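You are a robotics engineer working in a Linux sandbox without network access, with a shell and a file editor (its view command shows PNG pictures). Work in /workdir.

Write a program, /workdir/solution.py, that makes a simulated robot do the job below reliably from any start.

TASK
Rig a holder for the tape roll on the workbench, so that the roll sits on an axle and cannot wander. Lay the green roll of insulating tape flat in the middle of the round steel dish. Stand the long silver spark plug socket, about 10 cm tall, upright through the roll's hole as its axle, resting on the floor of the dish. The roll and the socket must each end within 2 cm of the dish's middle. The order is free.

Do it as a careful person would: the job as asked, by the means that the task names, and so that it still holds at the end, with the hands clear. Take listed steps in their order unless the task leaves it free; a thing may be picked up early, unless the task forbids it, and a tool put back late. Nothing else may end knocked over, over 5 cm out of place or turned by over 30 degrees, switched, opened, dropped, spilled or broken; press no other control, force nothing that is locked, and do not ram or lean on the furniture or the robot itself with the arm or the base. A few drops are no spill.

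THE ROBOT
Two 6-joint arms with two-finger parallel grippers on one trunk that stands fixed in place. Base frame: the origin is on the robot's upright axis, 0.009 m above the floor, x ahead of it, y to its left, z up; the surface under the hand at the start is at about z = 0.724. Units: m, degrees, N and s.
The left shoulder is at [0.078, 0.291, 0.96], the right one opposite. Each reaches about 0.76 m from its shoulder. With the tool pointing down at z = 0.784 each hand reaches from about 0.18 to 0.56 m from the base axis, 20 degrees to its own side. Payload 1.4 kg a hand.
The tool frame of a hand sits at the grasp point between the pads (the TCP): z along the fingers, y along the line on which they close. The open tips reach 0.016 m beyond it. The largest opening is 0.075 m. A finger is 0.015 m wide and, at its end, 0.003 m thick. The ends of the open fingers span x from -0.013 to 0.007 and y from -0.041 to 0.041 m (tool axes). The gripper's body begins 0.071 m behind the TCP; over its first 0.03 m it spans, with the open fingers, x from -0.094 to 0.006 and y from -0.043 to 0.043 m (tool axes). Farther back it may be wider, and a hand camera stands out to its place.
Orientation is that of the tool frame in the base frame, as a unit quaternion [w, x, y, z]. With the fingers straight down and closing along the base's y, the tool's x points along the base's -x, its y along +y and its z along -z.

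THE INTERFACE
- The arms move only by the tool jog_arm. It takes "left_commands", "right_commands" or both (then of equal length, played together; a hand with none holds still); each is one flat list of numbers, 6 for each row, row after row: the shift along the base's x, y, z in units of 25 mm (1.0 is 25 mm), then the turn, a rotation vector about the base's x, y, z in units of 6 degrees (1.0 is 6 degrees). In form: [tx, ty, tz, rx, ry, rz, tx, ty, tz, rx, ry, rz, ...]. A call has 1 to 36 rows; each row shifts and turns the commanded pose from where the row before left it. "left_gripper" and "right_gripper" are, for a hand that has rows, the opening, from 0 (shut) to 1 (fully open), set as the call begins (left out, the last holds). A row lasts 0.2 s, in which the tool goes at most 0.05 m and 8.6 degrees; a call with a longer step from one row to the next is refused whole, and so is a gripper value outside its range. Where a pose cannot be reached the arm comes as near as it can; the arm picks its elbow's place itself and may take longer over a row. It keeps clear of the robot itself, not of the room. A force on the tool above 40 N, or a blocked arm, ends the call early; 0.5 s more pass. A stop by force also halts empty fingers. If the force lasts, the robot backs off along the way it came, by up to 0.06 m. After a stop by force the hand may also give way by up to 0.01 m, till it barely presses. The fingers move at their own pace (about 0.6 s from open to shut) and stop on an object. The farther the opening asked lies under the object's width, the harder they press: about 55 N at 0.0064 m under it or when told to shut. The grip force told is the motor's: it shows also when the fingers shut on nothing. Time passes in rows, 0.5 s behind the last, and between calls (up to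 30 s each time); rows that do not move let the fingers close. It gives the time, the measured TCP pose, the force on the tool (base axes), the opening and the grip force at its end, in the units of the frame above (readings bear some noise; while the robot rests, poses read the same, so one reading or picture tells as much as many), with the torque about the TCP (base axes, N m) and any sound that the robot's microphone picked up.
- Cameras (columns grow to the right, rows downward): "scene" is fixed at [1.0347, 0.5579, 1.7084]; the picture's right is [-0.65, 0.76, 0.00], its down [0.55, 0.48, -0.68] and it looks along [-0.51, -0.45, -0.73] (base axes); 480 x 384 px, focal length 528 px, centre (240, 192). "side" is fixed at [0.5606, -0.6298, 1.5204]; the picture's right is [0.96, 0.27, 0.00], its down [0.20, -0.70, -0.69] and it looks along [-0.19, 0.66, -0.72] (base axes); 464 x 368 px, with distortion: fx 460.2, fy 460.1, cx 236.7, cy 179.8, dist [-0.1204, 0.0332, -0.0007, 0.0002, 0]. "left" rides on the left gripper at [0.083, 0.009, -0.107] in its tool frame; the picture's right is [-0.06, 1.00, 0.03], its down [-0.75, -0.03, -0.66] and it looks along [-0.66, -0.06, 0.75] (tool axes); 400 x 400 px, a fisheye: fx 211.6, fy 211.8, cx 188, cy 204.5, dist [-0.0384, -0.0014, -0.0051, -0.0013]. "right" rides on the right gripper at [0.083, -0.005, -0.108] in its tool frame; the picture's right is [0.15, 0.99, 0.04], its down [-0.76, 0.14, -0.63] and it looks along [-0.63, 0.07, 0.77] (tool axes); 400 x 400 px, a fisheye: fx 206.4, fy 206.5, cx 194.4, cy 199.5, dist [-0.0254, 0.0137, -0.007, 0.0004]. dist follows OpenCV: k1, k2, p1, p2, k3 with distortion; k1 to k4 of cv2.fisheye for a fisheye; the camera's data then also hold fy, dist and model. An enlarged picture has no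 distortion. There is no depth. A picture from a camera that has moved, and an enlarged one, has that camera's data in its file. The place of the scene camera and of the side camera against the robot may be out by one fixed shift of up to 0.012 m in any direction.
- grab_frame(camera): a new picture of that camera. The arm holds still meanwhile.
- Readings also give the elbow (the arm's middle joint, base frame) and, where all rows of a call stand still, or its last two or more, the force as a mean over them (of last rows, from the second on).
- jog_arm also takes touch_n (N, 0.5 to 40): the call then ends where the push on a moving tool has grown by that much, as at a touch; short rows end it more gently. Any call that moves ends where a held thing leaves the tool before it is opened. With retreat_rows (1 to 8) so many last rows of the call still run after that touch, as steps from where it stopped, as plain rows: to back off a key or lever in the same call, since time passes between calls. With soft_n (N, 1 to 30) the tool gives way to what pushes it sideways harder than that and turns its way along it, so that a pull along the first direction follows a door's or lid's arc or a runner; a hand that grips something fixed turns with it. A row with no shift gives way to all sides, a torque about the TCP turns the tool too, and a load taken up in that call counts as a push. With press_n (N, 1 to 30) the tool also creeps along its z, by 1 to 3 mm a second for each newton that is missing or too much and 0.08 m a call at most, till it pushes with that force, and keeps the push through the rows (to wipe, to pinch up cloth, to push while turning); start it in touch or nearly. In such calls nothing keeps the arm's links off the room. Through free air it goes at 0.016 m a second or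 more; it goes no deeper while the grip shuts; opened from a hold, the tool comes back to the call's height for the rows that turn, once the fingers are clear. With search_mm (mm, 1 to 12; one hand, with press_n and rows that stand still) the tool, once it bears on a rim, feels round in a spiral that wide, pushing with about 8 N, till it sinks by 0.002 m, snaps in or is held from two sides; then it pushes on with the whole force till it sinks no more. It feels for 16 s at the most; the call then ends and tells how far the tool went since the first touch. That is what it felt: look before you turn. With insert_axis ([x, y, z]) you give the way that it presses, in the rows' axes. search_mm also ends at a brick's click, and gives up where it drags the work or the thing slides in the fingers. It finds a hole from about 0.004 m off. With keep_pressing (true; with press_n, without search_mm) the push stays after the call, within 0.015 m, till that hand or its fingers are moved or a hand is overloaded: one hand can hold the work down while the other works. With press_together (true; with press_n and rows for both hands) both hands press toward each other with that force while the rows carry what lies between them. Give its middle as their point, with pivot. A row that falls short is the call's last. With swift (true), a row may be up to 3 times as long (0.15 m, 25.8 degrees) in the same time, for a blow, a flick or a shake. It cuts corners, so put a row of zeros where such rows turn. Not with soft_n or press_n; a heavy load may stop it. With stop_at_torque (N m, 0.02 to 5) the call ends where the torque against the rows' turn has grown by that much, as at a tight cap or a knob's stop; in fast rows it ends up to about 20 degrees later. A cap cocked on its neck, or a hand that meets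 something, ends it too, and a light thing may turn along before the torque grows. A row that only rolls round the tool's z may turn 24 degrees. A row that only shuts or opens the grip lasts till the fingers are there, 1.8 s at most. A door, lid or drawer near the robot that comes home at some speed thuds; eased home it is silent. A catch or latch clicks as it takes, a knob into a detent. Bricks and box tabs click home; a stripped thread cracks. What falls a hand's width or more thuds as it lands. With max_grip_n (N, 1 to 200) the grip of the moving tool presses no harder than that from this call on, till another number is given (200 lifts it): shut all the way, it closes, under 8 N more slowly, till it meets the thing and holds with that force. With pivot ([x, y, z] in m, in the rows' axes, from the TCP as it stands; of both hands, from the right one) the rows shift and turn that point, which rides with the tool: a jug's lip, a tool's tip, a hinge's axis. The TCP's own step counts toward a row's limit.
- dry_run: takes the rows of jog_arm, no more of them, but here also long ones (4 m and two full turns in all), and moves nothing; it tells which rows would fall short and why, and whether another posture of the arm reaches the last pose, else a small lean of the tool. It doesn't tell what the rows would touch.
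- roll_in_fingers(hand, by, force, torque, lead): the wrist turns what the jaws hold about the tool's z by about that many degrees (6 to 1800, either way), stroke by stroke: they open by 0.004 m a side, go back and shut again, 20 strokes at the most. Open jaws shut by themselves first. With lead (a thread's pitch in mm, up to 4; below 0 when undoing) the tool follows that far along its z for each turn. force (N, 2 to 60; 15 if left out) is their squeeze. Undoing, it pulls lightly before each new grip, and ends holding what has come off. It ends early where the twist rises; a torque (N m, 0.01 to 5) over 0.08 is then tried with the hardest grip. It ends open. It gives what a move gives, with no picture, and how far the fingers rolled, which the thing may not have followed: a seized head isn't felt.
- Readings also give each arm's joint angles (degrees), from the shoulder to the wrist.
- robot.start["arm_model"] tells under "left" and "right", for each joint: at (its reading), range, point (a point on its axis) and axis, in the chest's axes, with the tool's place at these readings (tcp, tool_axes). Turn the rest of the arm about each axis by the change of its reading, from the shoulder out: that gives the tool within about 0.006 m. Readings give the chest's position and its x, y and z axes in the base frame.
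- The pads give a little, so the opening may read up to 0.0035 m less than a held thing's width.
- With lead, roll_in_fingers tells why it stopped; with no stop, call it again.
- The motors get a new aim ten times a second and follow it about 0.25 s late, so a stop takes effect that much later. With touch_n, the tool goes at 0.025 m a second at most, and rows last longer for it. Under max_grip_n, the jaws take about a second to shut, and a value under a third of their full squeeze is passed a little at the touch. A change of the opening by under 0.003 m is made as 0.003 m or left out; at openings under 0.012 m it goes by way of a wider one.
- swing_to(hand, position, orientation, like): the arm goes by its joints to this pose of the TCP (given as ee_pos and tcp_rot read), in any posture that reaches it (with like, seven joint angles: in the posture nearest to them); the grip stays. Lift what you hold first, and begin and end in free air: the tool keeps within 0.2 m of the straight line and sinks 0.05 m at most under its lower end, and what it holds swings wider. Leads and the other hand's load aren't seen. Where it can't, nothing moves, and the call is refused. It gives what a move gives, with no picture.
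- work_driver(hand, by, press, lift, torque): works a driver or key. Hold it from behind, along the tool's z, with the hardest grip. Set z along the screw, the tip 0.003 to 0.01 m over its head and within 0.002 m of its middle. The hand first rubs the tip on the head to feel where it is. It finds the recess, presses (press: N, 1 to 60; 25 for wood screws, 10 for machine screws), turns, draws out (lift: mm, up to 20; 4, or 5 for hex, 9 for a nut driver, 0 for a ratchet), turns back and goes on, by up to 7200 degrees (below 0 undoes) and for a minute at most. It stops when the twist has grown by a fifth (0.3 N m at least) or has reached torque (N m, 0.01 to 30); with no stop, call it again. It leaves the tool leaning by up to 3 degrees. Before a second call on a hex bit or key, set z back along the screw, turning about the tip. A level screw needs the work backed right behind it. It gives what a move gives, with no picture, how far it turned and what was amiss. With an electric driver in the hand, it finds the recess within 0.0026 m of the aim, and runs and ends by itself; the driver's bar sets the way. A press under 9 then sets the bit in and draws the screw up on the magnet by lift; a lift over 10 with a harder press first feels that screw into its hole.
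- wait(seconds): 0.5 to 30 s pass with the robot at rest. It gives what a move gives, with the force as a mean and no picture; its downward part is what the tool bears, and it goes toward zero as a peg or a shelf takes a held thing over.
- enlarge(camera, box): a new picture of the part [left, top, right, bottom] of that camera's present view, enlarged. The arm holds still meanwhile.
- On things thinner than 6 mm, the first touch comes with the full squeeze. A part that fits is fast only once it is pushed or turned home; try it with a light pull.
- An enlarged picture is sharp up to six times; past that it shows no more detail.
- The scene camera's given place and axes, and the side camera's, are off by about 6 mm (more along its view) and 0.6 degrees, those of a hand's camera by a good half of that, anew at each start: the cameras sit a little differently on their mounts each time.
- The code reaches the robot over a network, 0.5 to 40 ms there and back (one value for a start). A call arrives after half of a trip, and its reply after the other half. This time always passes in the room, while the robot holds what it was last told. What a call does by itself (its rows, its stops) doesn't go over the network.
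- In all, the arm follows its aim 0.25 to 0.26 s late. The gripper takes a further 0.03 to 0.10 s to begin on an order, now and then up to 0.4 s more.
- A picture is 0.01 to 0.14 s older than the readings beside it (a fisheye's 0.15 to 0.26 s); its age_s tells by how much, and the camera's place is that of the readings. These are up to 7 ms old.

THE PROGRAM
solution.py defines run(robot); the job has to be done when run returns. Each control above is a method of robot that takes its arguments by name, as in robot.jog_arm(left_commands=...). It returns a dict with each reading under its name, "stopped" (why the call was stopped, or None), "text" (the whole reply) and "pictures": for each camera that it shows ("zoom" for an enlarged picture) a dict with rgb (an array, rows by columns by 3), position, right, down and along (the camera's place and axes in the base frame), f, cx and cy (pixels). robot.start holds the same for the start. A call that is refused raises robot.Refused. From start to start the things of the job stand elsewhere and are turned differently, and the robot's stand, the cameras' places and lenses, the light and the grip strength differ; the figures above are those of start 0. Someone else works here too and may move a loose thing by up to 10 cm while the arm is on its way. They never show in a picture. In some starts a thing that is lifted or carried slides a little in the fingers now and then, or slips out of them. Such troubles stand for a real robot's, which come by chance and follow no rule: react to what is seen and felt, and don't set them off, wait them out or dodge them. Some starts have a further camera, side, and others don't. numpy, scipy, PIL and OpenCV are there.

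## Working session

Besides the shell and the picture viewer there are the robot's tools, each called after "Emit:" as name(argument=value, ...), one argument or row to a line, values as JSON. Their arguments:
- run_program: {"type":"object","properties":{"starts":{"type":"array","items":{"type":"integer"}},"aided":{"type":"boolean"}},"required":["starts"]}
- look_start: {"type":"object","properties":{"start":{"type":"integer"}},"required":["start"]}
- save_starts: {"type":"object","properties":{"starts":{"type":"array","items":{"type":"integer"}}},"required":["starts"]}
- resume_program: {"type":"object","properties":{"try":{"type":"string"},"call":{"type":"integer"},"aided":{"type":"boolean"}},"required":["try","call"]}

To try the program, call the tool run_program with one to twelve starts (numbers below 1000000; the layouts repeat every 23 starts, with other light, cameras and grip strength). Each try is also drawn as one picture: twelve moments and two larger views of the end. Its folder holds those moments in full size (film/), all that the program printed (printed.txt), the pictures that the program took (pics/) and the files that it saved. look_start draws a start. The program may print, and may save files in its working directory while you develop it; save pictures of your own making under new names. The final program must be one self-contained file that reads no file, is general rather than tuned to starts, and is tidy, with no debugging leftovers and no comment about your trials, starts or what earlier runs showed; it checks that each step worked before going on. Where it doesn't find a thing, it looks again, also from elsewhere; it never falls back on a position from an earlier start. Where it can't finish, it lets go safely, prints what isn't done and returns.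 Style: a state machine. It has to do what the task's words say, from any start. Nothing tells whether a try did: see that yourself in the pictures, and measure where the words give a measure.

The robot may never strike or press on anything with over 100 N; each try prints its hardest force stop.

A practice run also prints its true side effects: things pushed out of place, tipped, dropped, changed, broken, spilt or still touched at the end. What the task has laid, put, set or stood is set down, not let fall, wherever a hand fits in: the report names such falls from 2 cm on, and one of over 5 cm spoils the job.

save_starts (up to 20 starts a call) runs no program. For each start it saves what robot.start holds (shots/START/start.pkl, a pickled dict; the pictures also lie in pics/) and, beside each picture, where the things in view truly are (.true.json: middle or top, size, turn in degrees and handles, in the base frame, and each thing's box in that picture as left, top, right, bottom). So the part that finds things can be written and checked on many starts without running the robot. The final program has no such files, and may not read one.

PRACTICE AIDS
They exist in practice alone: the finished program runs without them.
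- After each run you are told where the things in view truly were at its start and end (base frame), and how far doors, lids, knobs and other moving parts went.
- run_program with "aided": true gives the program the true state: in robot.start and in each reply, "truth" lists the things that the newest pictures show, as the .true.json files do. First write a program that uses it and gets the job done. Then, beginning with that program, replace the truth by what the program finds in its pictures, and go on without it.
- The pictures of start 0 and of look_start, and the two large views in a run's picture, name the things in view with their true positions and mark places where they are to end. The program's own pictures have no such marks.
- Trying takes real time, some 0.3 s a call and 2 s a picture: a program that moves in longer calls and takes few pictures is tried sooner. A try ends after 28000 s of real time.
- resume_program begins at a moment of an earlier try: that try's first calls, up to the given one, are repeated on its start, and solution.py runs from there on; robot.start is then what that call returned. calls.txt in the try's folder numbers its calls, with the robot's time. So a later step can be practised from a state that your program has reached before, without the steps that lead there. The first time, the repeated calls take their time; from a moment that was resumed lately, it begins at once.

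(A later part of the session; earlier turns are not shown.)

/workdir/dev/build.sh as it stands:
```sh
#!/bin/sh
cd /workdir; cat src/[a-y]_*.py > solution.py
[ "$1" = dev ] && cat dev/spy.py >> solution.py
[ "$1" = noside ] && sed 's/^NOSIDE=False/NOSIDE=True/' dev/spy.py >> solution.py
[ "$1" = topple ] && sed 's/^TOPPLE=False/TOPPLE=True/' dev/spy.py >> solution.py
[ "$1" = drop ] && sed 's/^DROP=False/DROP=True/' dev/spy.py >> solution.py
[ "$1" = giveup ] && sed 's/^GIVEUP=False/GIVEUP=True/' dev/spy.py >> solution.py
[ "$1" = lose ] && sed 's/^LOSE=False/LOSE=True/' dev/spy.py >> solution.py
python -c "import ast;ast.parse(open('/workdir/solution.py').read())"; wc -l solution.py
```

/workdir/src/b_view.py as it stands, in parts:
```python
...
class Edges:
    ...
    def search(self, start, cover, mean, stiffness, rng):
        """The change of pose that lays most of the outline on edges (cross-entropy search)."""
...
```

```bash
cd /workdir && sh dev/build.sh && cp solution.py dev/final_v3.py && (python -m pyflakes solution.py 2>&1 | head); python - <<'E'
import ast,re
src=open('/workdir/solution.py').read()
t=ast.parse(src)
names=[]
for n in ast.walk(t):
    if isinstance(n,(ast.FunctionDef,ast.ClassDef)): names.append(n.name)
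for n in t.body:
    if isinstance(n,ast.Assign):
        for x in ast.walk(n.targets[0]):
            if isinstance(x,ast.Name): names.append(x.id)
    if isinstance(n,(ast.Import,ast.ImportFrom)):
        for a in n.names: names.append(a.asname or a.name)
for nm in names:
    if len(re.findall(r'\b'+nm+r'\b',src))<2 and nm.upper() not in src: print('unused',nm)
print([l for l in src.splitlines() if re.search(r'truth|open\(|\.save|imwrite|pickle|TODO|debug|start \d',l)])
E
cat src/a_geom.py src/b_view.py
```

```text
1464 solution.py
python3.13: No module named pyflakes
[]
"""Lay the tape roll in the middle of the steel dish and stand the socket through it."""
from collections import namedtuple
from enum import Enum, auto

import cv2
import numpy as np
from scipy import ndimage
from scipy.spatial.transform import Rotation

UP = np.array([0.0, 0.0, 1.0])


# ---------------------------------------------------------------- geometry

def norm(v):
    return np.linalg.norm(v, axis=-1)


def unit(v):
    return v / (norm(v)[..., None] + 1e-12)


def turn(rotvec):
    return Rotation.from_rotvec(rotvec).as_matrix()


def turn_between(before, after):
    """Rotation vector, in base axes, that takes one orientation to the other."""
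    return Rotation.from_matrix(after @ np.swapaxes(before, -1, -2)).as_rotvec()


def angle_about(axis, a, b):
    """The turn about the axis that takes direction a to direction b."""
    a, b = np.cross(axis, a), np.cross(axis, b)
    return np.arctan2(np.sum(np.cross(a, b) * axis, axis=-1), np.sum(a * b, axis=-1))


def turned(axis, angles, vectors):
    return Rotation.from_rotvec(axis * angles[:, None]).apply(vectors)


def flat(v):
    return v * np.array([1.0, 1.0, 0.0])


def apart(a, b):
    """Distance as seen from above."""
    return norm(flat(a - b))


def at_height(eye, point, z):
    """Where the line of sight to the point crosses that height."""
    return eye + (point - eye) * (z - eye[2]) / (point[2] - eye[2])


def heading_of(v):
    return np.degrees(np.arctan2(v[..., 1], v[..., 0]))


def compass(count):
    """Level directions, evenly spread."""
    return turned(UP, np.arange(count) * 2 * np.pi / count, [1.0, 0.0, 0.0])


def lean_against(axis):
    """The fingers' lean (degrees) against an axis that is given in tool axes."""
    return np.degrees(np.arctan2(-axis[0], -axis[2]))


def tool_axes(heading, lean):
    """Jaws level, fingers leaning from straight down toward the heading (degrees)."""
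    angles = np.stack(np.broadcast_arrays(heading, 180.0 - lean), axis=-1)
    return Rotation.from_euler("ZY", angles.reshape(-1, 2), degrees=True).as_matrix().reshape(*angles.shape[:-1], 3, 3)


# ---------------------------------------------------------------- pictures

class View:
    """One picture with its camera."""

    def __init__(self, picture):
        self.picture, self.rgb = picture, picture["rgb"].astype(np.float32)
        self.eye = np.array(picture["position"], float)
        self.axes = np.array([picture["right"], picture["down"], picture["along"]], float)
        self.f = np.array([picture["f"], picture.get("fy", picture["f"])])
        self.centre = np.array([picture["cx"], picture["cy"]]) - 0.5
        self.fisheye = picture.get("model") == "fisheye"
        self.dist = picture.get("dist")
        self.size = np.array(self.rgb.shape[1::-1])

    def distort(self, xy):
        k, r2 = self.dist, np.sum(xy * xy, axis=-1, keepdims=True)
        if k is None:
            return xy
        if self.fisheye:
            r2 = np.minimum(r2, 1.8)
            return xy * (1 + r2 * (k[0] + r2 * (k[1] + r2 * (k[2] + r2 * k[3]))))
        r2, skew = np.minimum(r2, 1.5), np.array([k[3], k[2]])
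        return xy * (1 + r2 * (k[0] + r2 * (k[1] + r2 * k[4])) + 2 * (xy @ skew)[..., None]) + r2 * skew

    def project(self, points):
        v = (points - self.eye) @ self.axes.T
        if self.fisheye:
            xy = unit(v[..., :2]) * np.arctan2(norm(v[..., :2]), v[..., 2])[..., None]
        else:
            xy = v[..., :2] / np.maximum(v[..., 2:], 1e-3)
        return self.distort(xy) * self.f + self.centre

    def covers(self, pixels, border=0):
        inside = np.all((pixels >= border) & (pixels <= self.size - 1 - border), axis=-1)
        return inside & (norm((pixels - self.centre) / self.f) < 1.0) if self.fisheye else inside

    def box_round(self, point, radius):
        """The box of pixels that holds a ball; not so small that enlarging it shows nothing more."""
        half = np.clip(radius / self.metres_per_pixel(point), self.size.min() / 12, self.size.min() / 3)
        middle = np.clip(self.project(point), half, self.size - half)
        return [int(v) for v in np.r_[middle - half, middle + half]]

    def metres_per_pixel(self, point):
        across = unit(np.cross(point - self.eye, self.axes[1])) * 1e-3
        return 1e-3 / norm(self.project(point + across) - self.project(point))


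def sample(image, pixels):
    return cv2.remap(image, np.clip(pixels, -9, 9999).astype(np.float32), None, cv2.INTER_LINEAR,
                     borderMode=cv2.BORDER_REPLICATE)


# ---------------------------------------------------------------- shapes

# Proportions of the things, for a socket 0.1 m long; their common scale is measured.
TAPE_R, TAPE_H, CORE_R, HOLE_R = 0.0322, 0.0198, 0.02123, 0.01793
DISH_R, DISH_H, FLOOR_R, FLOOR_H, SEAT_H = 0.0778, 0.0435, 0.0664, 0.012, 0.014
SOCKET_R, SOCKET_H, END_R, BORE_R, DRIVE_R = 0.0144, 0.1, 0.0138, 0.01085, 0.005
BENCH_H = 0.787

ANY, GREEN, DARK, HIDDEN = range(4)  # kinds of edge, by what is seen on their inner side


class Body:
    """A round thing: the middle of its foot, its axis, its scale and a spoke that turns with it."""

    def __init__(self, foot, axis=UP, scale=1.0, spoke=(1.0, 0.3, 0.2)):
        self.foot, self.axis, self.scale = np.array(foot, float), unit(np.array(axis, float)), scale
        self.spoke = unit(spoke - self.axis * (self.axis @ spoke))
        self.upright = self.axis[2] > 0.93

    def at(self, height):
        return self.foot + self.axis * height * self.scale

    def moved(self, change):
        rot = turn(change[3:])
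        return Body(self.foot + change[:3], rot @ self.axis, self.scale, rot @ self.spoke)

    def shifted(self, way):
        return self.moved(np.r_[way, 0, 0, 0])

    def carried(self, pos, rot):
        """From the axes of a tool at that pose to the base's."""
        return Body(pos + rot @ self.foot, rot @ self.axis, self.scale)

    def gripped(self, pos, rot):
        """From the base's axes to those of a tool at that pose."""
        return self.carried(-pos @ rot, rot.T)

    def facing(self, eye, radius):
        """Directions toward the eye and across, and the angle at which the wall turns away."""
        toward = eye - self.foot
        toward = toward - self.axis * (toward @ self.axis)
        limb = np.arccos(min(0.99, radius * self.scale / norm(toward)))
        return unit(toward), np.cross(self.axis, unit(toward)), limb

    def arc(self, eye, radius, height, start, end, count, kind):
        toward, across, _ = self.facing(eye, radius)
        angles = np.linspace(start, end, count)[:, None]
        outward = np.cos(angles) * toward + np.sin(angles) * across
        return self.at(height) + outward * radius * self.scale, outward, kind

    def flanks(self, eye, radius, low, high, count, kind):
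        toward, across, limb = self.facing(eye, radius)
        spine = self.at(np.linspace(low, high, count)[:, None])
        outwards = [np.cos(limb) * toward + side * np.sin(limb) * across for side in (-1, 1)]
        return [(spine + out * radius * self.scale, np.tile(out, (count, 1)), kind) for out in outwards]

    def hole(self, eye, radius, height, sides):
        steps = np.linspace(-0.83, 0.83, 60 // sides)[:, None] * np.tan(np.pi / sides)
        kind = DARK if unit(eye - self.at(height)) @ self.axis * (1 if height else -1) > 0.12 else HIDDEN
        return [(self.at(height) + (out + steps * np.cross(self.axis, out)) * radius * self.scale, out, kind)
                for out in turned(self.axis, np.arange(sides) * 2 * np.pi / sides, self.spoke)]


def lying_socket(place, axis, scale):
    """The socket on its side, with its middle over that place on the bench."""
    return Body(place + scale * (SOCKET_R * UP - SOCKET_H / 2 * axis), axis, scale)


def tipped_tape(middle, axis, scale):
    return Body(middle - scale * TAPE_H / 2 * axis, axis, scale)


def end_for_end(socket):
    return Body(socket.at(SOCKET_H), -socket.axis, socket.scale)


def tape_outline(body, eye):
    limb = body.facing(eye, TAPE_R)[2]
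    return [body.arc(eye, CORE_R, TAPE_H, -3.1, 3.1, 70, -GREEN),
            body.arc(eye, HOLE_R, TAPE_H, -3.1, 3.1, 40, DARK),
            body.arc(eye, TAPE_R, TAPE_H, limb, 2 * np.pi - limb, 50, GREEN),
            body.arc(eye, TAPE_R, TAPE_H, -limb, limb, 30, ANY),
            body.arc(eye, TAPE_R, 0, -limb, limb, 20, GREEN),
            *body.flanks(eye, TAPE_R, 0.002, TAPE_H - 0.002, 8, GREEN)]


def dish_outline(body, eye):
    return [body.arc(eye, DISH_R, DISH_H, -3.1, 3.1, 120, ANY),
            body.arc(eye, FLOOR_R, FLOOR_H, 1.5, 2 * np.pi - 1.5, 60, ANY)]


def shaft_outline(body, eye):
    """The socket as seen from the side."""
    limb = 0.85 * body.facing(eye, SOCKET_R)[2]
    return [*body.flanks(eye, SOCKET_R, 0.003, SOCKET_H - 0.003, 50, ANY),
            body.arc(eye, END_R, 0, -limb, limb, 24, ANY), body.arc(eye, END_R, SOCKET_H, -limb, limb, 24, ANY)]


def socket_outline(body, eye):
    """The standing socket with its six-sided bore."""
    return [*shaft_outline(body, eye), body.arc(eye, END_R, SOCKET_H, 1.4, 2 * np.pi - 1.4, 26, ANY),
            *body.hole(eye, BORE_R, SOCKET_H, 6)]


def lying_outline(body, eye):
    """The lying socket, which shows its bore, its square drive or neither."""
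    return [*shaft_outline(body, eye), *body.hole(eye, BORE_R, SOCKET_H, 6), *body.hole(eye, DRIVE_R, 0, 4)]


def finger_outline(rot, opening):
    """The outline of both fingertips for a body whose foot is the TCP."""
    edges = [((6.6, 2.6, 12.4), (6.6, 7.0, -11.6), 12), ((6.6, -1.2, 10.4), (6.6, 1.3, -26.6), 12),
             ((4.6, 0.0, 14.4), (-3.4, 0.0, 14.4), 5), ((-8.2, 0.0, 11.4), (-26.7, 0.0, -13.6), 14),
             ((5.9, 0.5, 14.4), (5.9, 2.0, 14.4), 3)]  # mm, tool axes, y from the pad
    lines = [(np.linspace(a, b, count) / 1000 + [0, opening / 2, 0]) * [1, side, 1] @ rot.T
             for side in (-1, 1) for a, b, count in edges]
    return lambda body, eye: [(body.foot + line, rot @ [0.3, 1, 0], ANY) for line in lines]


# ---------------------------------------------------------------- fitting outlines to edges

class Edges:
    """The edges of a picture that run beside an outline, and how the outline moves with its body."""

    def __init__(self, view, outline, body, reach):
        curves = {i: curve for i, curve in enumerate(outline(body, view.eye)) if curve[2] != HIDDEN}
        offsets = np.arange(-reach - 2, reach + 3)
        pixels, normals, contrast = [], [], []
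        for points, outward, kind in curves.values():
            px = view.project(points)
            along = np.gradient(px, axis=0)
            normal = unit(along[:, ::-1] * [1, -1])
            normal *= np.sign(np.sum(normal * (view.project(points + 1e-3 * outward) - px)))
            strip = px[:, None] + offsets[:, None] * normal[:, None]
            colour = sum(sample(view.rgb, strip + t * along[:, None]) for t in (-0.4, -0.2, 0, 0.2, 0.4)) / 5
            fall = -ndimage.gaussian_filter(colour, (0.7, 1, 0), order=(0, 1, 0), mode="nearest")
            if kind == ANY:
                signal = np.sqrt(fall.mean(axis=2) ** 2 + 6 * fall.var(axis=2))
            else:
                signal = np.sign(kind) * (fall[..., 1] - fall[..., 0] if abs(kind) == GREEN else -fall.mean(axis=2))
            contrast.append(signal * view.covers(strip, 2))
            pixels.append(px)
            normals.append(normal)
        self.curve = np.concatenate([np.full(len(px), i) for i, px in enumerate(pixels)])
        self.pixels, self.normals, c = np.vstack(pixels), np.vstack(normals), np.vstack(contrast)
        left, mid, right = c[:, 1:-3], c[:, 2:-2], c[:, 3:-1]
        usual = np.median(np.abs(c), axis=1, keepdims=True)
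        floor = 0.5 + 1.2 * np.minimum(usual, np.median(usual))
        self.strength = ((mid > left) & (mid >= right) & (mid > 0)) * mid ** 2 / (mid ** 2 + 4 * floor ** 2)
        self.place = offsets[2:-2] + (right - left) / (2 * np.maximum(2 * mid - left - right, 1e-6))
        self.reach = reach
        moved = [outline(body.moved(step), view.eye) for step in 1e-4 * np.eye(6)]
        moved = np.array([np.vstack([shape[i][0] for i in curves]) for shape in moved])
        self.slope = np.sum((view.project(moved) - self.pixels) * self.normals, axis=2).T / 1e-4

    def search(self, start, cover, mean, stiffness, rng):
        """The change of pose that lays most of the outline on edges (cross-entropy search)."""
        rows, best = np.arange(len(self.slope)), start
        least = 0.001 * cover
        for width in np.geomspace(max(1.5, self.reach / 8), 1.2, 5):
            taps = np.arange(-int(2 * width) - 1, int(2 * width) + 2)
            near = np.exp(ndimage.grey_dilation(np.log(self.strength + 1e-6), mode="constant", cval=-14,
                                                structure=-(taps[None] / width) ** 2 / 2))
            near = np.pad(near, ((0, 0), (1, 1)))
            tries = best + rng.standard_normal((3000, 6)) @ np.linalg.cholesky(cover).T
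            tries[0] = best
            column = np.clip(tries @ self.slope.T + self.reach + 1.5, 0, near.shape[1] - 1).astype(int)
            score = near[rows, column].mean(axis=1) - 0.003 * np.sum((tries - mean) @ stiffness * (tries - mean), axis=1)
            elite = tries[np.argsort(-score)[:40]]
            best, cover = elite[0], np.cov(elite.T) + least
        return best

    def refine(self, change, mean, stiffness):
        """Least squares on the nearest edges: the change and each point's support."""
        rows = np.arange(len(self.slope))
        for width in (2.0, 1.5, 1.2, 1.0, 1.0):
            weights = self.strength * np.exp(-(self.place - (self.slope @ change)[:, None]) ** 2 / (2 * width ** 2))
            pick = weights.argmax(axis=1)
            support = weights[rows, pick]
            weighted = self.slope.T * support
            pull = weighted @ np.where(support > 0, self.place[rows, pick], 0) + stiffness @ mean
            change = np.linalg.solve(weighted @ self.slope + stiffness, pull)
        return change, support


def fit(view, outline, guess, shift, tilt, depth=None, starts=3):
    """Fit a body to a picture. The guess may be off by shift (m), by depth along the view and by tilt (degrees)."""
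    sight = unit(guess.foot - view.eye)
    prior = np.diag(np.repeat([shift, np.radians(tilt)], 3) ** 2)
    prior[:3, :3] += ((depth or shift) ** 2 - shift ** 2) * np.outer(sight, sight)
    prior[3:, 3:] += 0.04 * np.outer(guess.axis, guess.axis)
    stiffness = np.linalg.inv(prior)
    swing = shift + 0.001 * tilt + 0.04 * (depth or 0) / norm(guess.foot - view.eye)
    reach = int(np.clip(2.5 * swing / view.metres_per_pixel(guess.foot), 8, 70))
    rng, bodies = np.random.default_rng(0), []
    for _ in range(starts):
        guess, total = guess.moved(np.r_[0, 0, 0, guess.axis * np.pi / 3 / starts]), np.zeros(6)
        for span in (reach, max(6, reach // 3)):
            edges = Edges(view, outline, guess.moved(total), span)
            change = edges.search(np.zeros(6), prior * (span / reach) ** 2, -total, stiffness, rng)
            total += edges.refine(change, -total, stiffness)[0]
        edges = Edges(view, outline, guess.moved(total), 8)
        change, support = edges.refine(np.zeros(6), -total, stiffness)
        body = guess.moved(total + change)
        body.view, body.match = view, support.mean()
        body.matches = np.bincount(edges.curve, support) / np.bincount(edges.curve)
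        bodies.append(body)
    return max(bodies, key=lambda body: body.match)
```

```bash
cd /workdir && cat src/c_find.py
```

```text
# ---------------------------------------------------------------- finding things in a whole picture

CELL = 0.0025


class Plan:
    """A grid over the bench onto which pictures are laid flat."""

    def __init__(self, middle=(0.5, 0.0), half=(0.5, 1.05)):
        xs, ys = (np.arange(m - h, m + h, CELL) for m, h in zip(middle, half))
        self.points = np.stack(np.meshgrid(xs, ys, [0.0], indexing="ij"), axis=-1)[:, :, 0]

    def lay(self, view, image, z):
        pixels = view.project(self.points + z * UP)
        return sample(image, pixels), view.covers(pixels, 1)

    def peaks(self, score, spacing, count):
        tops = np.argwhere((score == ndimage.maximum_filter(score, int(spacing / CELL))) & (score > 0))
        tops = tops[np.argsort(-score[tuple(tops.T)])[:count]]
        return [(float(score[i, j]), self.points[i, j]) for i, j in tops]


def ring_kernel(inner, outer):
    """Averaging weights over a ring on the plan, and the direction of each from the middle."""
    steps = np.arange(-int(outer / CELL) - 1, int(outer / CELL) + 2) * CELL
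    place = steps[:, None] + 1j * steps
    weights = np.clip((outer - abs(place)) / CELL + 0.5, 0, 1) - np.clip((inner - abs(place)) / CELL + 0.5, 0, 1) * (inner > 0)
    return weights / weights.sum(), np.angle(place)


def ring_mean(image, inner, outer):
    return cv2.filter2D(image.astype(np.float32), -1, ring_kernel(inner, outer)[0])


def ring_least(image, inner, outer):
    """Like ring_mean, but drawn down by the ring's lowest sector."""
    weights, angle = ring_kernel(inner, outer)
    sectors = [weights * np.maximum(np.cos(angle - a), 0) ** 2 for a in np.arange(6) * np.pi / 3]
    means = np.array([cv2.filter2D(image, -1, sector / sector.sum()) for sector in sectors])
    return (means.min(axis=0) + means.mean(axis=0)) / 2


def bar_mean(image, axis, length, width, shift=0.0):
    """The mean over a bar on the plan that is shifted along its axis."""
    steps = np.arange(-int((length / 2 + abs(shift) + width) / CELL), int((length / 2 + abs(shift) + width) / CELL) + 1) * CELL
    place = (steps[:, None] + 1j * steps) * (axis[0] - 1j * axis[1]) - shift
    weights = (abs(place.real) < length / 2) & (abs(place.imag) < width / 2)
    return cv2.filter2D(image, -1, weights / weights.sum())


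def grain(image, faint):
    """Edges as complex numbers: twice their normal's angle, and a strength that tends to 1 above the faint."""
    slope = ndimage.gaussian_filter(image, 0.75, order=(1, 0)) + 1j * ndimage.gaussian_filter(image, 0.75, order=(0, 1))
    return slope ** 2 / (abs(slope) ** 2 + faint ** 2)


def running_along(edges, way):
    return -(edges * (way[..., 0] - 1j * way[..., 1]) ** 2).real


def lightness(view):
    return np.log(view.rgb.mean(axis=2) + 10)


def warmth(view):
    """Red against blue: high on the wooden top, low on steel and on the robot."""
    rgb = cv2.GaussianBlur(view.rgb, (0, 0), 1)
    return (rgb[..., 0] - 0.3 * rgb[..., 1] - 0.7 * rgb[..., 2]) / (rgb.sum(axis=2) + 15)


def greenness(view):
    red, green, blue = cv2.split(np.log(cv2.GaussianBlur(view.rgb, (0, 0), 0.8) + 12))
    return np.minimum(green - red, green - blue)


def tape_scores(plan, view, bench, scale):
    """A ring of the roll's size that is green all round, with less green inside it and outside."""
    green, seen = plan.lay(view, greenness(view), bench + TAPE_H * scale)
    ring = ring_least(green, CORE_R * scale, TAPE_R * scale)
    beside = 0.7 * ring_mean(green, 0, CORE_R * scale) + 0.3 * ring_mean(green, 1.2 * TAPE_R * scale, 1.7 * TAPE_R * scale)
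    return seen * (ring - beside) * np.clip(0.4 + ring / 0.2, 0, 1)


def rim_votes(plan, view, z, radius):
    """For each cell, how much of a level circle round it runs along edges."""
    grey, seen = plan.lay(view, lightness(view), z)
    edges = seen * grain(grey, 0.05)
    weights, angle = ring_kernel(radius - 0.003, radius + 0.003)
    return (cv2.filter2D(edges.real, -1, weights * np.cos(2 * angle))
            + cv2.filter2D(edges.imag, -1, weights * np.sin(2 * angle)))


def dish_scores(plan, view, bench, scale):
    """A rim of the dish's size with grey inside it and wood round it."""
    rim, radius = bench + DISH_H * scale, DISH_R * scale
    warm, seen = plan.lay(view, warmth(view), rim)
    greyer = ring_mean(warm, 1.15 * radius, 1.5 * radius) - ring_mean(warm, 0.6 * radius, 0.95 * radius)
    votes = rim_votes(plan, view, rim, radius - 0.002) + 0.5 * rim_votes(plan, view, bench + FLOOR_H * scale, FLOOR_R * scale)
    return seen * np.maximum(votes, 0) * np.clip(0.2 + greyer / 0.06, 0, 1)


def socket_scores(plan, view, bench, scale):
    """A dark bore at the socket's height, over two upright edges that end on wood."""
    grey = lightness(view)
    top, seen = plan.lay(view, grey + 3 * warmth(view), bench + SOCKET_H * scale)
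    bore = ring_least(top, 0.0115 * scale, 0.016 * scale) - ring_mean(top, 0, 0.008 * scale)
    away = unit(flat(plan.points - view.eye))
    cells = np.stack(np.meshgrid(np.arange(top.shape[1]), np.arange(top.shape[0])), axis=-1)
    upright = np.mean([running_along(grain(plan.lay(view, grey, bench + height * scale)[0], 0.02), away)
                       for height in np.linspace(0.01, 0.095, 8)], axis=0)
    aside = away[..., :2] * [1, -1] * SOCKET_R * scale / CELL
    flanks, beside = (np.mean([sample(upright, cells + side * k * aside) for side in (-1, 1)], axis=0) for k in (0.9, 1.8))
    warm = plan.lay(view, warmth(view), bench)[0]
    wood = np.clip(ring_mean(warm, 0, 0.03) / 0.06, 0.1, 1)
    return seen * wood * np.clip(bore, 0, 1.2) * np.clip(0.2 + flanks - 0.5 * beside, 0, 1.2)


def lying_guesses(plan, view, bench, scale, count):
    """Scores and poses of grey bars of the socket's size, with edges along them that end where they end."""
    (grey, seen), (warm, _) = (plan.lay(view, image, bench + SOCKET_R * scale) for image in (lightness(view), warmth(view)))
    length, width = SOCKET_H * scale, 2.4 * SOCKET_R * scale
    edges, wood = grain(grey, 0.1), ring_mean(warm, 0.03, 0.07)
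    for axis in compass(24)[:12]:
        streaks = running_along(edges, axis)
        halves = np.minimum(*(bar_mean(streaks, axis, length / 2, width, side * length / 4) for side in (-1, 1)))
        beyond = sum(bar_mean(streaks, axis, 0.04, width, side * (length / 2 + 0.02)) for side in (-1, 1))
        greyer = wood - bar_mean(warm, axis, length, width / 2)
        scores = seen * np.maximum(halves - 0.6 * beyond, 0) * np.clip(0.3 + greyer / 0.05, 0, 1) * np.clip(wood / 0.05, 0.1, 1)
        for score, place in plan.peaks(scores, 0.05, count):
            yield score, lying_socket(place + bench * UP, axis, scale)


def tipped_guesses(plan, view, bench, scale, count):
    """Scores and places of green spots that may be the roll on its tread or leaning on something."""
    radius = TAPE_R * scale
    green, seen = plan.lay(view, greenness(view), bench + radius)
    spot = ring_mean(green, 0, radius)
    scores = seen * (spot - ring_mean(green, 1.7 * radius, 2.2 * radius)) * np.clip(0.6 + spot / 0.2, 0, 1)
    for score, place in plan.peaks(scores, 0.06, count):
        yield score, tipped_tape(place + (bench + radius) * UP, unit(flat(view.eye - place)), scale)


def shade(body, radius, height, start=-3.0, end=3.0):
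    """The brightness along an arc of a body that was seen."""
    return np.median(sample(body.view.rgb, body.view.project(body.arc(body.view.eye, radius, height, start, end, 40, ANY)[0])[None]))


def is_tape(body):
    return body.match > 0.42 and body.matches[0] > 0.45


def is_dish(body):
    """Rim and floor are there, and the floor is steel like the wall, not dark oil in a tub."""
    floor, wall = shade(body, 0.6 * FLOOR_R, FLOOR_H, 2, 4.3), shade(body, 0.92 * DISH_R, 0.65 * DISH_H, 2, 4.3)
    return body.matches[0] > 0.45 and body.matches[1] > 0.3 and floor > 0.5 * wall


def is_socket(body):
    """Flanks are there, and either the bore or the whole rim round it."""
    top = max(body.matches[5:].sum() / 6, body.matches[3:5].mean())
    return body.matches[:2].mean() > 0.2 and body.match > 0.38 and body.match + top > 0.98


def shows_hole(body):
    return body.matches[4:].sum() > 0.6 * len(body.matches[4:])


def is_lying(body):
    return body.match > 0.45 and (shows_hole(body) or body.matches[2:4].min() > 0.42)


def is_tipped(body):
    return is_tape(body) and body.match > 0.57


def fit_lying(view, guess):
    """The lying socket; it is taken to lie the other way round only where a hole shows that."""
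    same, other = (fit(view, lying_outline, body, 0.008, 4.0, 0.006) for body in (guess, end_for_end(guess)))
    return other if shows_hole(other) and other.match > same.match else same


def fit_tipped(view, guess):
    """The roll at any slant, begun from axes all round the line of sight."""
    middle = guess.at(TAPE_H / 2)
    sight = unit(view.eye - middle)
    aside = turned(sight, np.arange(8) * np.pi / 4, unit(np.cross(sight, UP)))
    guesses = [tipped_tape(middle, axis, guess.scale) for slant in (0.45, 1.0, 2.4) for axis in unit(sight + slant * aside)]
    best = max((fit(view, tape_outline, body, 0.005, 10, 0.012, starts=1) for body in guesses), key=lambda body: body.match)
    return fit(view, tape_outline, best, 0.003, 5, 0.012)


def find_sheen(view, known):
    """The lying socket near its known place, by its sheen; from close by its flanks mirror the wood and fade."""
    middle, length, width = known.at(SOCKET_H / 2), SOCKET_H * known.scale, 2 * SOCKET_R * known.scale
    plan = Plan(middle[:2], (0.13, 0.13))
    sheen, seen = plan.lay(view, lightness(view) - 4 * warmth(view), middle[2] + 0.35 * width)
    sheen = seen * np.clip(sheen - np.median(sheen), 0, 1)
    score = sum(share * bar_mean(sheen, known.axis, long, wide)
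                for share, long, wide in ((1, length, width), (0.3, length, width / 2), (-1, length + 0.02, width + 0.02)))
    peaks = plan.peaks((score - 0.05) * (apart(plan.points, middle) < 0.03), 0.05, 1)
    return known.shifted(flat(peaks[0][1] - middle)) if peaks else None


Kind = namedtuple("Kind", "name radius height weight scores outline passes")
TAPE = Kind("tape roll", TAPE_R, TAPE_H, 0.3, tape_scores, tape_outline, is_tape)
DISH = Kind("dish", DISH_R, DISH_H, None, dish_scores, dish_outline, is_dish)
SOCKET = Kind("socket", SOCKET_R, SOCKET_H, 1.8, socket_scores, socket_outline, is_socket)

# How the things are found once they have fallen over.
Fallen = namedtuple("Fallen", "guesses fit passes")
FALLEN = {TAPE: Fallen(tipped_guesses, fit_tipped, is_tipped), SOCKET: Fallen(lying_guesses, fit_lying, is_lying)}


def mark(kind, body):
    """The point of a thing that a camera places best."""
    return body.at(kind.height if body.upright else kind.height / 2)


class Camera:
    """A camera that can search for a thing and measure it."""

    TILT = 0.7  # degrees by which its axes may be off
    LEVELS = (0.0,)  # heights to try, against the expected one

    def __init__(self, robot, name):
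        self.robot, self.name = robot, name
        self.first_picture = robot.start["pictures"][name]
        self.offset = np.zeros(3)  # its told place against the place that agrees with the things

    def placed(self, picture):
        view = View(picture)
        view.eye = view.eye - self.offset
        return view

    def steady(self):
        """Wait until a picture will agree with the readings."""

    def frame(self):
        self.steady()
        return self.placed(self.robot.grab_frame(camera=self.name)["pictures"][self.name])

    def zoom(self, point, radius):
        self.steady()
        box = self.placed(self.first_picture).box_round(point, radius)
        return self.placed(self.robot.enlarge(camera=self.name, box=box)["pictures"]["zoom"])

    def sees_change(self, point):
        """Whether the place looks different, to a fixed camera, from how it did at first."""
        first = self.placed(self.first_picture)
        ratio = cv2.GaussianBlur(np.log((self.frame().rgb + 12) / (first.rgb + 12)), (0, 0), 1)
        patch, seen = Plan(point[:2], (0.025, 0.025)).lay(first, ratio, point[2])
        return seen.any() and patch[seen].std() > 0.1

    def measure(self, kind, guesses, depth=0.012):
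        """The thing at one of these guesses, or None."""
        view = self.zoom(guesses[0].at(kind.height / 2), np.hypot(kind.radius, kind.height / 2) + 0.025)
        if guesses[0].upright:
            fits = filter(kind.passes, (fit(view, kind.outline, guess, 0.005, self.TILT, depth) for guess in guesses))
        else:
            fits = filter(FALLEN[kind].passes, (FALLEN[kind].fit(view, guess) for guess in guesses))
        return max(fits, key=lambda body: body.match, default=None)

    def search(self, kind, plan, floor, scale, tries, depth=0.012, fallen=False):
        """The thing at one of the likeliest places of the plan, or None."""
        view, ranked = self.frame(), []
        for z in np.add(floor, self.LEVELS):
            if fallen:
                ranked += FALLEN[kind].guesses(plan, view, z, scale, tries)
            else:
                ranked += [(score, Body(place + z * UP, UP, scale))
                           for score, place in plan.peaks(kind.scores(plan, view, z, scale), 0.03 + kind.radius, tries)]
        guesses = [guess for _, guess in sorted(ranked, key=lambda entry: -entry[0])]
        for _ in range(tries):
            if not guesses:
                break
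            first = mark(kind, guesses[0])
            alike = [g for g in guesses if norm(at_height(view.eye, mark(kind, g), first[2]) - first) < kind.radius]
            body = self.measure(kind, alike[:4], depth)
            if body:
                return body
            guesses = [g for g in guesses if g not in alike]
        return None
```

Emit:
run_program(
  starts=[560637,707263,371901,574164,819851,153933,865347,376069,20007,326920,615456],
)

```text
start 560637: the program ran to its end; ended at 88 s after 110 calls; force stops 0; side effects: none; picture: runs/052_start560637/film.png
truly, at the start (base frame, m): insulating tape middle [0.544, 0.054, 0.828], turned 16.0 degrees; steel parts dish middle [0.485, 0.489, 0.841], turned -85.0 degrees; spark plug socket middle [0.536, 0.271, 0.87], turned 122.0 degrees; ratchet middle [0.592, -0.172, 0.836], turned -132.0 degrees; new spark plug middle [0.689, -0.423, 0.831], turned -1.0 degrees; spark plug carton middle [0.689, -0.414, 0.828], turned -91.0 degrees; wire brush middle [0.604, -0.52, 0.838], turned -91.0 degrees; extension bar middle [0.754, -0.242, 0.828], turned -77.0 degrees; socket middle [0.716, -0.12, 0.833], turned -50.0 degrees; new air filter middle [0.699, -0.549, 0.846], turned -101.0 degrees; plastic tub middle [0.802, 0.276, 0.864], turned -131.0 degrees; funnel middle [0.808, -0.425, 0.888], turned -136.0 degrees
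truly, at the end (base frame, m): insulating tape middle [0.487, 0.488, 0.843], turned 69.0 degrees; steel parts dish middle [0.485, 0.489, 0.841], turned -85.0 degrees; spark plug socket middle [0.486, 0.488, 0.885], turned 146.0 degrees; wire brush middle [0.604, -0.52, 0.838], turned -91.0 degrees
Done: the roll lies in the middle of the dish and the socket stands through it.

start 707263: the program ran to its end; ended at 93 s after 110 calls; force stops 0; side effects: none; picture: runs/052_start707263/film.png
truly, at the start (base frame, m): insulating tape middle [0.491, 0.091, 0.708], turned 40.0 degrees; steel parts dish middle [0.684, 0.127, 0.719], turned 120.0 degrees; spark plug socket middle [0.559, 0.041, 0.743], turned 7.0 degrees; socket middle [0.456, -0.302, 0.712], turned -103.0 degrees; ratchet middle [0.402, -0.306, 0.715], turned -70.0 degrees
truly, at the end (base frame, m): insulating tape middle [0.684, 0.129, 0.721], turned 56.0 degrees; steel parts dish middle [0.684, 0.127, 0.719], turned 120.0 degrees; spark plug socket middle [0.687, 0.129, 0.756], turned 19.0 degrees; new spark plug middle [0.29, -0.511, 0.711], turned -33.0 degrees; wire brush middle [0.208, -0.498, 0.719], turned -113.0 degrees; spark plug carton middle [0.294, -0.505, 0.708], turned -123.0 degrees; spare jack stand release lever middle [0.333, -0.704, 0.86], turned to -0.0 degrees (shut 0.0, open 48.0); funnel middle [0.396, -0.6, 0.755], turned -158.0 degrees; new air filter middle [0.249, -0.629, 0.708], turned -145.0 degrees; extension bar middle [0.43, -0.449, 0.708], turned -171.0 degrees; lid middle [0.543, -0.595, 0.898], turned 179.0 degrees; spare jack stand middle [0.351, -0.739, 0.812], turned -120.0 degrees; ratchet middle [0.402, -0.306, 0.715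], turned -70.0 degrees; motor oil bottle middle [0.543, -0.595, 0.802], turned 179.0 degrees; socket middle [0.456, -0.302, 0.712], turned -103.0 degrees
truly, parts that move: spare jack stand post slides from 0 (shut) to 122 (open) mm: -0 at the start, -0 to -0 on the way, -0 at the end; spare jack stand release lever turns from 0 (shut) to 48 (open) degrees: -0 at the start, -0 to -0 on the way, -0 at the end
Done: the roll lies in the middle of the dish and the socket stands through it.

start 371901: the program ran to its end; ended at 97 s after 122 calls; force stops 0; side effects: none; picture: runs/052_start371901/film.png
truly, at the start (base frame, m): insulating tape middle [0.523, -0.206, 0.714], turned -142.0 degrees; steel parts dish middle [0.552, 0.167, 0.724], turned 87.0 degrees; spark plug socket middle [0.503, -0.017, 0.75], turned 154.0 degrees; socket middle [0.422, -0.365, 0.718], turned -158.0 degrees; ratchet middle [0.287, -0.396, 0.721], turned -159.0 degrees; plastic tub middle [0.698, -0.176, 0.749], turned -83.0 degrees; extension bar middle [0.383, -0.507, 0.713], turned -177.0 degrees
truly, at the end (base frame, m): insulating tape middle [0.553, 0.169, 0.727], turned -116.0 degrees; steel parts dish middle [0.552, 0.167, 0.724], turned 87.0 degrees; spark plug socket middle [0.555, 0.167, 0.763], turned 163.0 degrees; ratchet middle [0.287, -0.396, 0.721], turned -159.0 degrees; extension bar middle [0.383, -0.507, 0.713], turned -177.0 degrees; new spark plug middle [0.296, -0.622, 0.717], turned -34.0 degrees; spark plug carton middle [0.3, -0.615, 0.714], turned -124.0 degrees; wire brush middle [0.177, -0.576, 0.724], turned -119.0 degrees; socket middle [0.422, -0.365, 0.718], turned -158.0 degrees; funnel middle [0.425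, -0.606, 0.762], turned -112.0 degrees; lid middle [0.487, -0.693, 0.906], turned -132.0 degrees; spare jack stand release lever middle [0.293, -0.773, 0.868], turned to -0.0 degrees (shut 0.0, open 48.0); new air filter middle [0.202, -0.709, 0.714], turned -114.0 degrees; motor oil bottle middle [0.487, -0.693, 0.809], turned -132.0 degrees; spare jack stand post middle [0.31, -0.807, 0.892], slid to -0.0 (shut 0.0, open 0.123); spare jack stand middle [0.311, -0.808, 0.819], turned -120.0 degrees
truly, parts that move: spare jack stand release lever turns from 0 (shut) to 48 (open) degrees: -0 at the start, -0 to -0 on the way, -0 at the end; spare jack stand post slides from 0 (shut) to 123 (open) mm: -0 at the start, -0 to -0 on the way, -0 at the end
Done: the roll lies in the middle of the dish and the socket stands through it.

start 574164: the program ran to its end; ended at 115 s after 146 calls; force stops 0; side effects: none; picture: runs/052_start574164/film.png
truly, at the start (base frame, m): insulating tape middle [0.445, 0.197, 0.706], turned -161.0 degrees; steel parts dish middle [0.516, 0.591, 0.717], turned -109.0 degrees; spark plug socket middle [0.357, 0.343, 0.742], turned 49.0 degrees; ratchet middle [0.495, 0.015, 0.712], turned -122.0 degrees; extension bar middle [0.574, -0.043, 0.706], turned -141.0 degrees; socket middle [0.596, 0.061, 0.711], turned -34.0 degrees; wire brush middle [0.478, -0.273, 0.715], turned -105.0 degrees
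truly, at the end (base frame, m): 
PICK: the tape roll is not where it was
Done: the roll lies in the middle of the dish and the socket stands through it.

start 819851: the program ran to its end; ended at 102 s after 118 calls; force stops 0; side effects: none; picture: runs/052_start819851/film.png
truly, at the start (base frame, m): insulating tape middle [0.502, -0.232, 0.752], turned -147.0 degrees; steel parts dish middle [0.517, 0.195, 0.763], turned -61.0 degrees; spark plug socket middle [0.38, 0.028, 0.789], turned 2.0 degrees; ratchet middle [0.525, -0.501, 0.758], turned -92.0 degrees; socket middle [0.634, -0.426, 0.756], turned -44.0 degrees; extension bar middle [0.639, -0.562, 0.751], turned -131.0 degrees; new spark plug middle [0.562, -0.722, 0.754], turned -19.0 degrees; spark plug carton middle [0.565, -0.714, 0.751], turned -109.0 degrees
truly, at the end (base frame, m): insulating tape middle [0.52, 0.196, 0.765], turned -108.0 degrees; steel parts dish middle [0.517, 0.195, 0.763], turned -61.0 degrees; spark plug socket middle [0.522, 0.194, 0.802], turned 48.0 degrees; ratchet middle [0.525, -0.501, 0.758], turned -92.0 degrees; socket middle [0.634, -0.426, 0.756], turned -44.0 degrees; extension bar middle [0.639, -0.562, 0.751], turned -131.0 degrees; new spark plug middle [0.562, -0.722, 0.754], turned -19.0 degrees; spark plug carton middle [0.565, -0.714, 0.751], turned -109.0 degrees
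truly, parts that move: jack stand release lever turns from 0 (shut) to 48 (open) degrees: -0 at the start, -0 to -0 on the way, -0 at the end; jack stand post slides from 0 (shut) to 127 (open) mm: 25.1 at the start, 25.1 to 25.1 on the way, 25.1 at the end
Done: the roll lies in the middle of the dish and the socket stands through it.

start 153933: the program ran to its end; ended at 123 s after 133 calls; force stops 0; side effects: none; picture: runs/052_start153933/film.png
truly, at the start (base frame, m): insulating tape middle [0.52, -0.257, 0.727], turned -142.0 degrees; steel parts dish middle [0.727, 0.09, 0.738], turned 130.0 degrees; spark plug socket middle [0.572, 0.03, 0.763], turned 117.0 degrees; funnel middle [0.366, -0.643, 0.776], turned -103.0 degrees; extension bar middle [0.376, -0.5, 0.727], turned -172.0 degrees; new spark plug middle [0.222, -0.63, 0.729], turned -32.0 degrees; ratchet middle [0.347, -0.379, 0.733], turned -130.0 degrees; lid middle [0.41, -0.761, 0.92], turned -150.0 degrees; spark plug carton middle [0.226, -0.623, 0.726], turned -122.0 degrees; socket middle [0.445, -0.411, 0.731], turned -135.0 degrees; motor oil bottle middle [0.41, -0.761, 0.822], turned -150.0 degrees; spare jack stand release lever middle [0.28, -0.808, 0.881], turned to -0.0 degrees (shut 0.0, open 48.0); new air filter middle [0.202, -0.711, 0.727], turned 41.0 degrees; wire brush middle [0.154, -0.64, 0.736], turned -129.0 degrees; spare jack stand post middle [0.294, -0.844, 0.906], slid to -0.0 (shut 0.0, open 0.124); spare jack stand middle [0.295, -0.845, 0.833], turned -125.0 degrees
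truly, at the end (base frame, m): insulating tape middle [0.73, 0.089, 0.74], turned -111.0 degrees; steel parts dish middle [0.727, 0.09, 0.738], turned 130.0 degrees; spark plug socket middle [0.729, 0.088, 0.776], turned 128.0 degrees; ratchet middle [0.347, -0.379, 0.733], turned -130.0 degrees; extension bar middle [0.376, -0.5, 0.727], turned -172.0 degrees; funnel middle [0.366, -0.643, 0.776], turned -103.0 degrees; new spark plug middle [0.222, -0.63, 0.729], turned -32.0 degrees; socket middle [0.445, -0.411, 0.731], turned -135.0 degrees; spark plug carton middle [0.226, -0.623, 0.726], turned -122.0 degrees; wire brush middle [0.154, -0.64, 0.736], turned -129.0 degrees; spare jack stand release lever middle [0.28, -0.808, 0.881], turned to -0.0 degrees (shut 0.0, open 48.0); motor oil bottle middle [0.41, -0.761, 0.822], turned -150.0 degrees; new air filter middle [0.202, -0.711, 0.727], turned 41.0 degrees; spare jack stand post middle [0.294, -0.844, 0.906], slid to -0.0 (shut 0.0, open 0.124); spare jack stand middle [0.295, -0.845, 0.833], turned -125.0 degrees
truly, parts that move: spare jack stand release lever turns from 0 (shut) to 48 (open) degrees: -0 at the start, -0 to -0 on the way, -0 at the end; spare jack stand post slides from 0 (shut) to 124 (open) mm: -0 at the start, -0 to -0 on the way, -0 at the end; red mower front right wheel turns from 0 (shut) to 360 (open) degrees: -0 at the start, -0 to -0 on the way, -0 at the end; jack stand release lever turns from 0 (shut) to 48 (open) degrees: -0 at the start, -0 to -0 on the way, -0 at the end; jack stand post slides from 0 (shut) to 124 (open) mm: 24.3 at the start, 24.3 to 24.3 on the way, 24.3 at the end
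PICK: the tape roll is not where it was
Done: the roll lies in the middle of the dish and the socket stands through it.

start 865347: the program ran to its end; ended at 131 s after 156 calls; force stops 0; side effects: none; picture: runs/052_start865347/film.png
truly, at the start (base frame, m): insulating tape middle [0.656, -0.102, 0.74], turned -167.0 degrees; steel parts dish middle [0.695, 0.172, 0.752], turned 93.0 degrees; spark plug socket middle [0.467, 0.03, 0.777], turned 85.0 degrees; ratchet middle [0.308, -0.355, 0.746], turned -130.0 degrees; extension bar middle [0.346, -0.448, 0.741], turned -127.0 degrees; socket middle [0.43, -0.362, 0.745], turned -111.0 degrees; new spark plug middle [0.192, -0.582, 0.743], turned -69.0 degrees; funnel middle [0.318, -0.631, 0.793], turned -152.0 degrees; spark plug carton middle [0.2, -0.579, 0.739], turned -159.0 degrees; spare jack stand release lever middle [0.248, -0.746, 0.899], turned to -0.0 degrees (shut 0.0, open 48.0); wire brush middle [0.107, -0.56, 0.752], turned -152.0 degrees; spare jack stand post middle [0.261, -0.783, 0.925], slid to -0.0 (shut 0.0, open 0.127); lid middle [0.492, -0.72, 0.938], turned -88.0 degrees; new air filter middle [0.165, -0.673, 0.741], turned -150.0 degrees; spare jack stand middle [0.262, -0.784, 0.849], turned -127.0 degrees; motor oil bottle middle [0.492, -0.72, 0.838], turned -88.0 degrees
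truly, at the end (base frame, m): insulating tape middle [0.697, 0.176, 0.754], turned -152.0 degrees; steel parts dish middle [0.695, 0.172, 0.752], turned 93.0 degrees; spark plug socket middle [0.699, 0.175, 0.791], turned 107.0 degrees; ratchet middle [0.308, -0.355, 0.746], turned -130.0 degrees; extension bar middle [0.346, -0.448, 0.741], turned -127.0 degrees; new spark plug middle [0.192, -0.582, 0.743], turned -69.0 degrees; funnel middle [0.318, -0.631, 0.793], turned -152.0 degrees; spark plug carton middle [0.2, -0.579, 0.739], turned -159.0 degrees; socket middle [0.43, -0.362, 0.745], turned -111.0 degrees; spare jack stand release lever middle [0.248, -0.746, 0.899], turned to -0.0 degrees (shut 0.0, open 48.0); wire brush middle [0.107, -0.56, 0.752], turned -152.0 degrees; spare jack stand post middle [0.261, -0.783, 0.925], slid to -0.0 (shut 0.0, open 0.127); new air filter middle [0.165, -0.673, 0.741], turned -150.0 degrees; lid middle [0.492, -0.72, 0.938], turned -88.0 degrees; spare jack stand middle [0.262, -0.784, 0.849], turned -127.0 degrees; motor oil bottle middle [0.492, -0.72, 0.838], turned -88.0 degrees
truly, parts that move: spare jack stand release lever turns from 0 (shut) to 48 (open) degrees: -0 at the start, -0 to -0 on the way, -0 at the end; spare jack stand post slides from 0 (shut) to 127 (open) mm: -0 at the start, -0 to -0 on the way, -0 at the end
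PICK: the tape roll is not where it was
Done: the roll lies in the middle of the dish and the socket stands through it.

start 376069: the program ran to its end; ended at 107 s after 109 calls; force stops 0; side effects: none; picture: runs/052_start376069/film.png
truly, at the start (base frame, m): insulating tape middle [0.736, -0.28, 0.797], turned 141.0 degrees; steel parts dish middle [0.598, 0.136, 0.809], turned 88.0 degrees; spark plug socket middle [0.533, -0.179, 0.837], turned -91.0 degrees
truly, at the end (base frame, m): insulating tape middle [0.597, 0.137, 0.812], turned 178.0 degrees; steel parts dish middle [0.598, 0.137, 0.809], turned 88.0 degrees; spark plug socket middle [0.598, 0.138, 0.851], turned -80.0 degrees
Done: the roll lies in the middle of the dish and the socket stands through it.

start 20007: the program ran to its end; ended at 99 s after 114 calls; force stops 0; side effects: none; picture: runs/052_start20007/film.png
truly, at the start (base frame, m): insulating tape middle [0.359, -0.02, 0.755], turned 152.0 degrees; steel parts dish middle [0.672, -0.014, 0.766], turned 72.0 degrees; spark plug socket middle [0.483, 0.084, 0.792], turned 78.0 degrees; ratchet middle [0.265, -0.306, 0.761], turned -147.0 degrees; socket middle [0.41, -0.319, 0.759], turned -173.0 degrees; extension bar middle [0.318, -0.407, 0.754], turned -128.0 degrees; new spark plug middle [0.182, -0.499, 0.758], turned -55.0 degrees; spark plug carton middle [0.189, -0.495, 0.754], turned -145.0 degrees
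truly, at the end (base frame, m): insulating tape middle [0.672, -0.016, 0.768], turned 121.0 degrees; steel parts dish middle [0.672, -0.014, 0.766], turned 72.0 degrees; spark plug socket middle [0.672, -0.016, 0.806], turned 60.0 degrees; ratchet middle [0.265, -0.306, 0.761], turned -147.0 degrees; socket middle [0.41, -0.319, 0.759], turned -173.0 degrees; extension bar middle [0.318, -0.407, 0.754], turned -128.0 degrees; new spark plug middle [0.182, -0.499, 0.758], turned -55.0 degrees; spark plug carton middle [0.189, -0.495, 0.754], turned -145.0 degrees
truly, parts that move: jack stand release lever turns from 0 (shut) to 48 (open) degrees: -0 at the start, -0 to -0 on the way, -0 at the end; jack stand post slides from 0 (shut) to 129 (open) mm: 25.4 at the start, 25.4 to 25.4 on the way, 25.4 at the end
Done: the roll lies in the middle of the dish and the socket stands through it.

start 326920: the program ran to its end; ended at 106 s after 132 calls; force stops 0; side effects: none; picture: runs/052_start326920/film.png
truly, at the start (base frame, m): insulating tape middle [0.288, 0.221, 0.788], turned -162.0 degrees; steel parts dish middle [0.525, 0.578, 0.799], turned 51.0 degrees; spark plug socket middle [0.291, 0.312, 0.827], turned 83.0 degrees; wire brush middle [0.477, -0.401, 0.797], turned -81.0 degrees; new spark plug middle [0.602, -0.277, 0.791], turned 5.0 degrees; spark plug carton middle [0.601, -0.268, 0.787], turned -85.0 degrees; new air filter middle [0.623, -0.391, 0.788], turned 70.0 degrees; extension bar middle [0.581, -0.16, 0.787], turned -132.0 degrees; funnel middle [0.735, -0.265, 0.842], turned -31.0 degrees; ratchet middle [0.549, -0.009, 0.794], turned -36.0 degrees; spare jack stand release lever middle [0.756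, -0.386, 0.957], turned to -0.0 degrees (shut 0.0, open 48.0); socket middle [0.571, 0.038, 0.792], turned -26.0 degrees; spare jack stand middle [0.797, -0.399, 0.904], turned -77.0 degrees; spare jack stand post middle [0.795, -0.4, 0.985], slid to -0.0 (shut 0.0, open 0.135)
truly, at the end (base frame, m): insulating tape middle [0.526, 0.579, 0.802], turned -104.0 degrees; steel parts dish middle [0.525, 0.578, 0.799], turned 51.0 degrees; spark plug socket middle [0.525, 0.576, 0.842], turned 137.0 degrees; wire brush middle [0.477, -0.401, 0.797], turned -81.0 degrees; new air filter middle [0.623, -0.391, 0.788], turned 70.0 degrees; new spark plug middle [0.602, -0.277, 0.791], turned 5.0 degrees; spark plug carton middle [0.601, -0.268, 0.787], turned -85.0 degrees
truly, parts that move: spare jack stand release lever turns from 0 (shut) to 48 (open) degrees: -0 at the start, -0 to -0 on the way, -0 at the end; spare jack stand post slides from 0 (shut) to 135 (open) mm: -0 at the start, -0 to -0 on the way, -0 at the end; jack stand post slides from 0 (shut) to 135 (open) mm: 26.7 at the start, 26.7 to 26.7 on the way, 26.7 at the end; jack stand release lever turns from 0 (shut) to 48 (open) degrees: -0 at the start, -0 to -0 on the way, -0 at the end
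PICK: the tape roll is not where it was
Done: the roll lies in the middle of the dish and the socket stands through it.

start 615456: the program ran to its end; ended at 101 s after 126 calls; force stops 0; side effects: none; picture: runs/052_start615456/film.png
truly, at the start (base frame, m): insulating tape middle [0.411, -0.159, 0.732], turned 154.0 degrees; steel parts dish middle [0.621, 0.133, 0.743], turned -145.0 degrees; spark plug socket middle [0.525, -0.018, 0.769], turned -73.0 degrees; socket middle [0.349, -0.402, 0.736], turned -130.0 degrees; ratchet middle [0.251, -0.381, 0.739], turned -103.0 degrees
truly, at the end (base frame, m): insulating tape middle [0.626, 0.134, 0.745], turned -169.0 degrees; steel parts dish middle [0.621, 0.133, 0.743], turned -145.0 degrees; spark plug socket middle [0.623, 0.133, 0.782], turned -55.0 degrees; extension bar middle [0.279, -0.525, 0.732], turned 174.0 degrees; ratchet middle [0.251, -0.381, 0.739], turned -103.0 degrees; socket middle [0.349, -0.402, 0.736], turned -130.0 degrees; funnel middle [0.225, -0.687, 0.779], turned -147.0 degrees; new spark plug middle [0.083, -0.545, 0.735], turned -107.0 degrees; spark plug carton middle [0.09, -0.547, 0.732], turned 163.0 degrees; spare jack stand release lever middle [0.127, -0.78, 0.891], turned to -0.0 degrees (shut 0.0, open 48.0); motor oil bottle middle [0.33, -0.799, 0.83], turned -95.0 degrees; new air filter middle [0.059, -0.672, 0.748], turned -146.0 degrees; spare jack stand post middle [0.137, -0.818, 0.917], slid to -0.0 (shut 0.0, open 0.127); wire brush middle [0.017, -0.593, 0.743], turned -136.0 degrees; spare jack stand middle [0.138, -0.819, 0.841], turned -132.0 degrees
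truly, parts that move: spare jack stand release lever turns from 0 (shut) to 48 (open) degrees: -0 at the start, -0 to -0 on the way, -0 at the end; spare jack stand post slides from 0 (shut) to 127 (open) mm: -0 at the start, -0 to -0 on the way, -0 at the end
Done: the roll lies in the middle of the dish and the socket stands through it.
```

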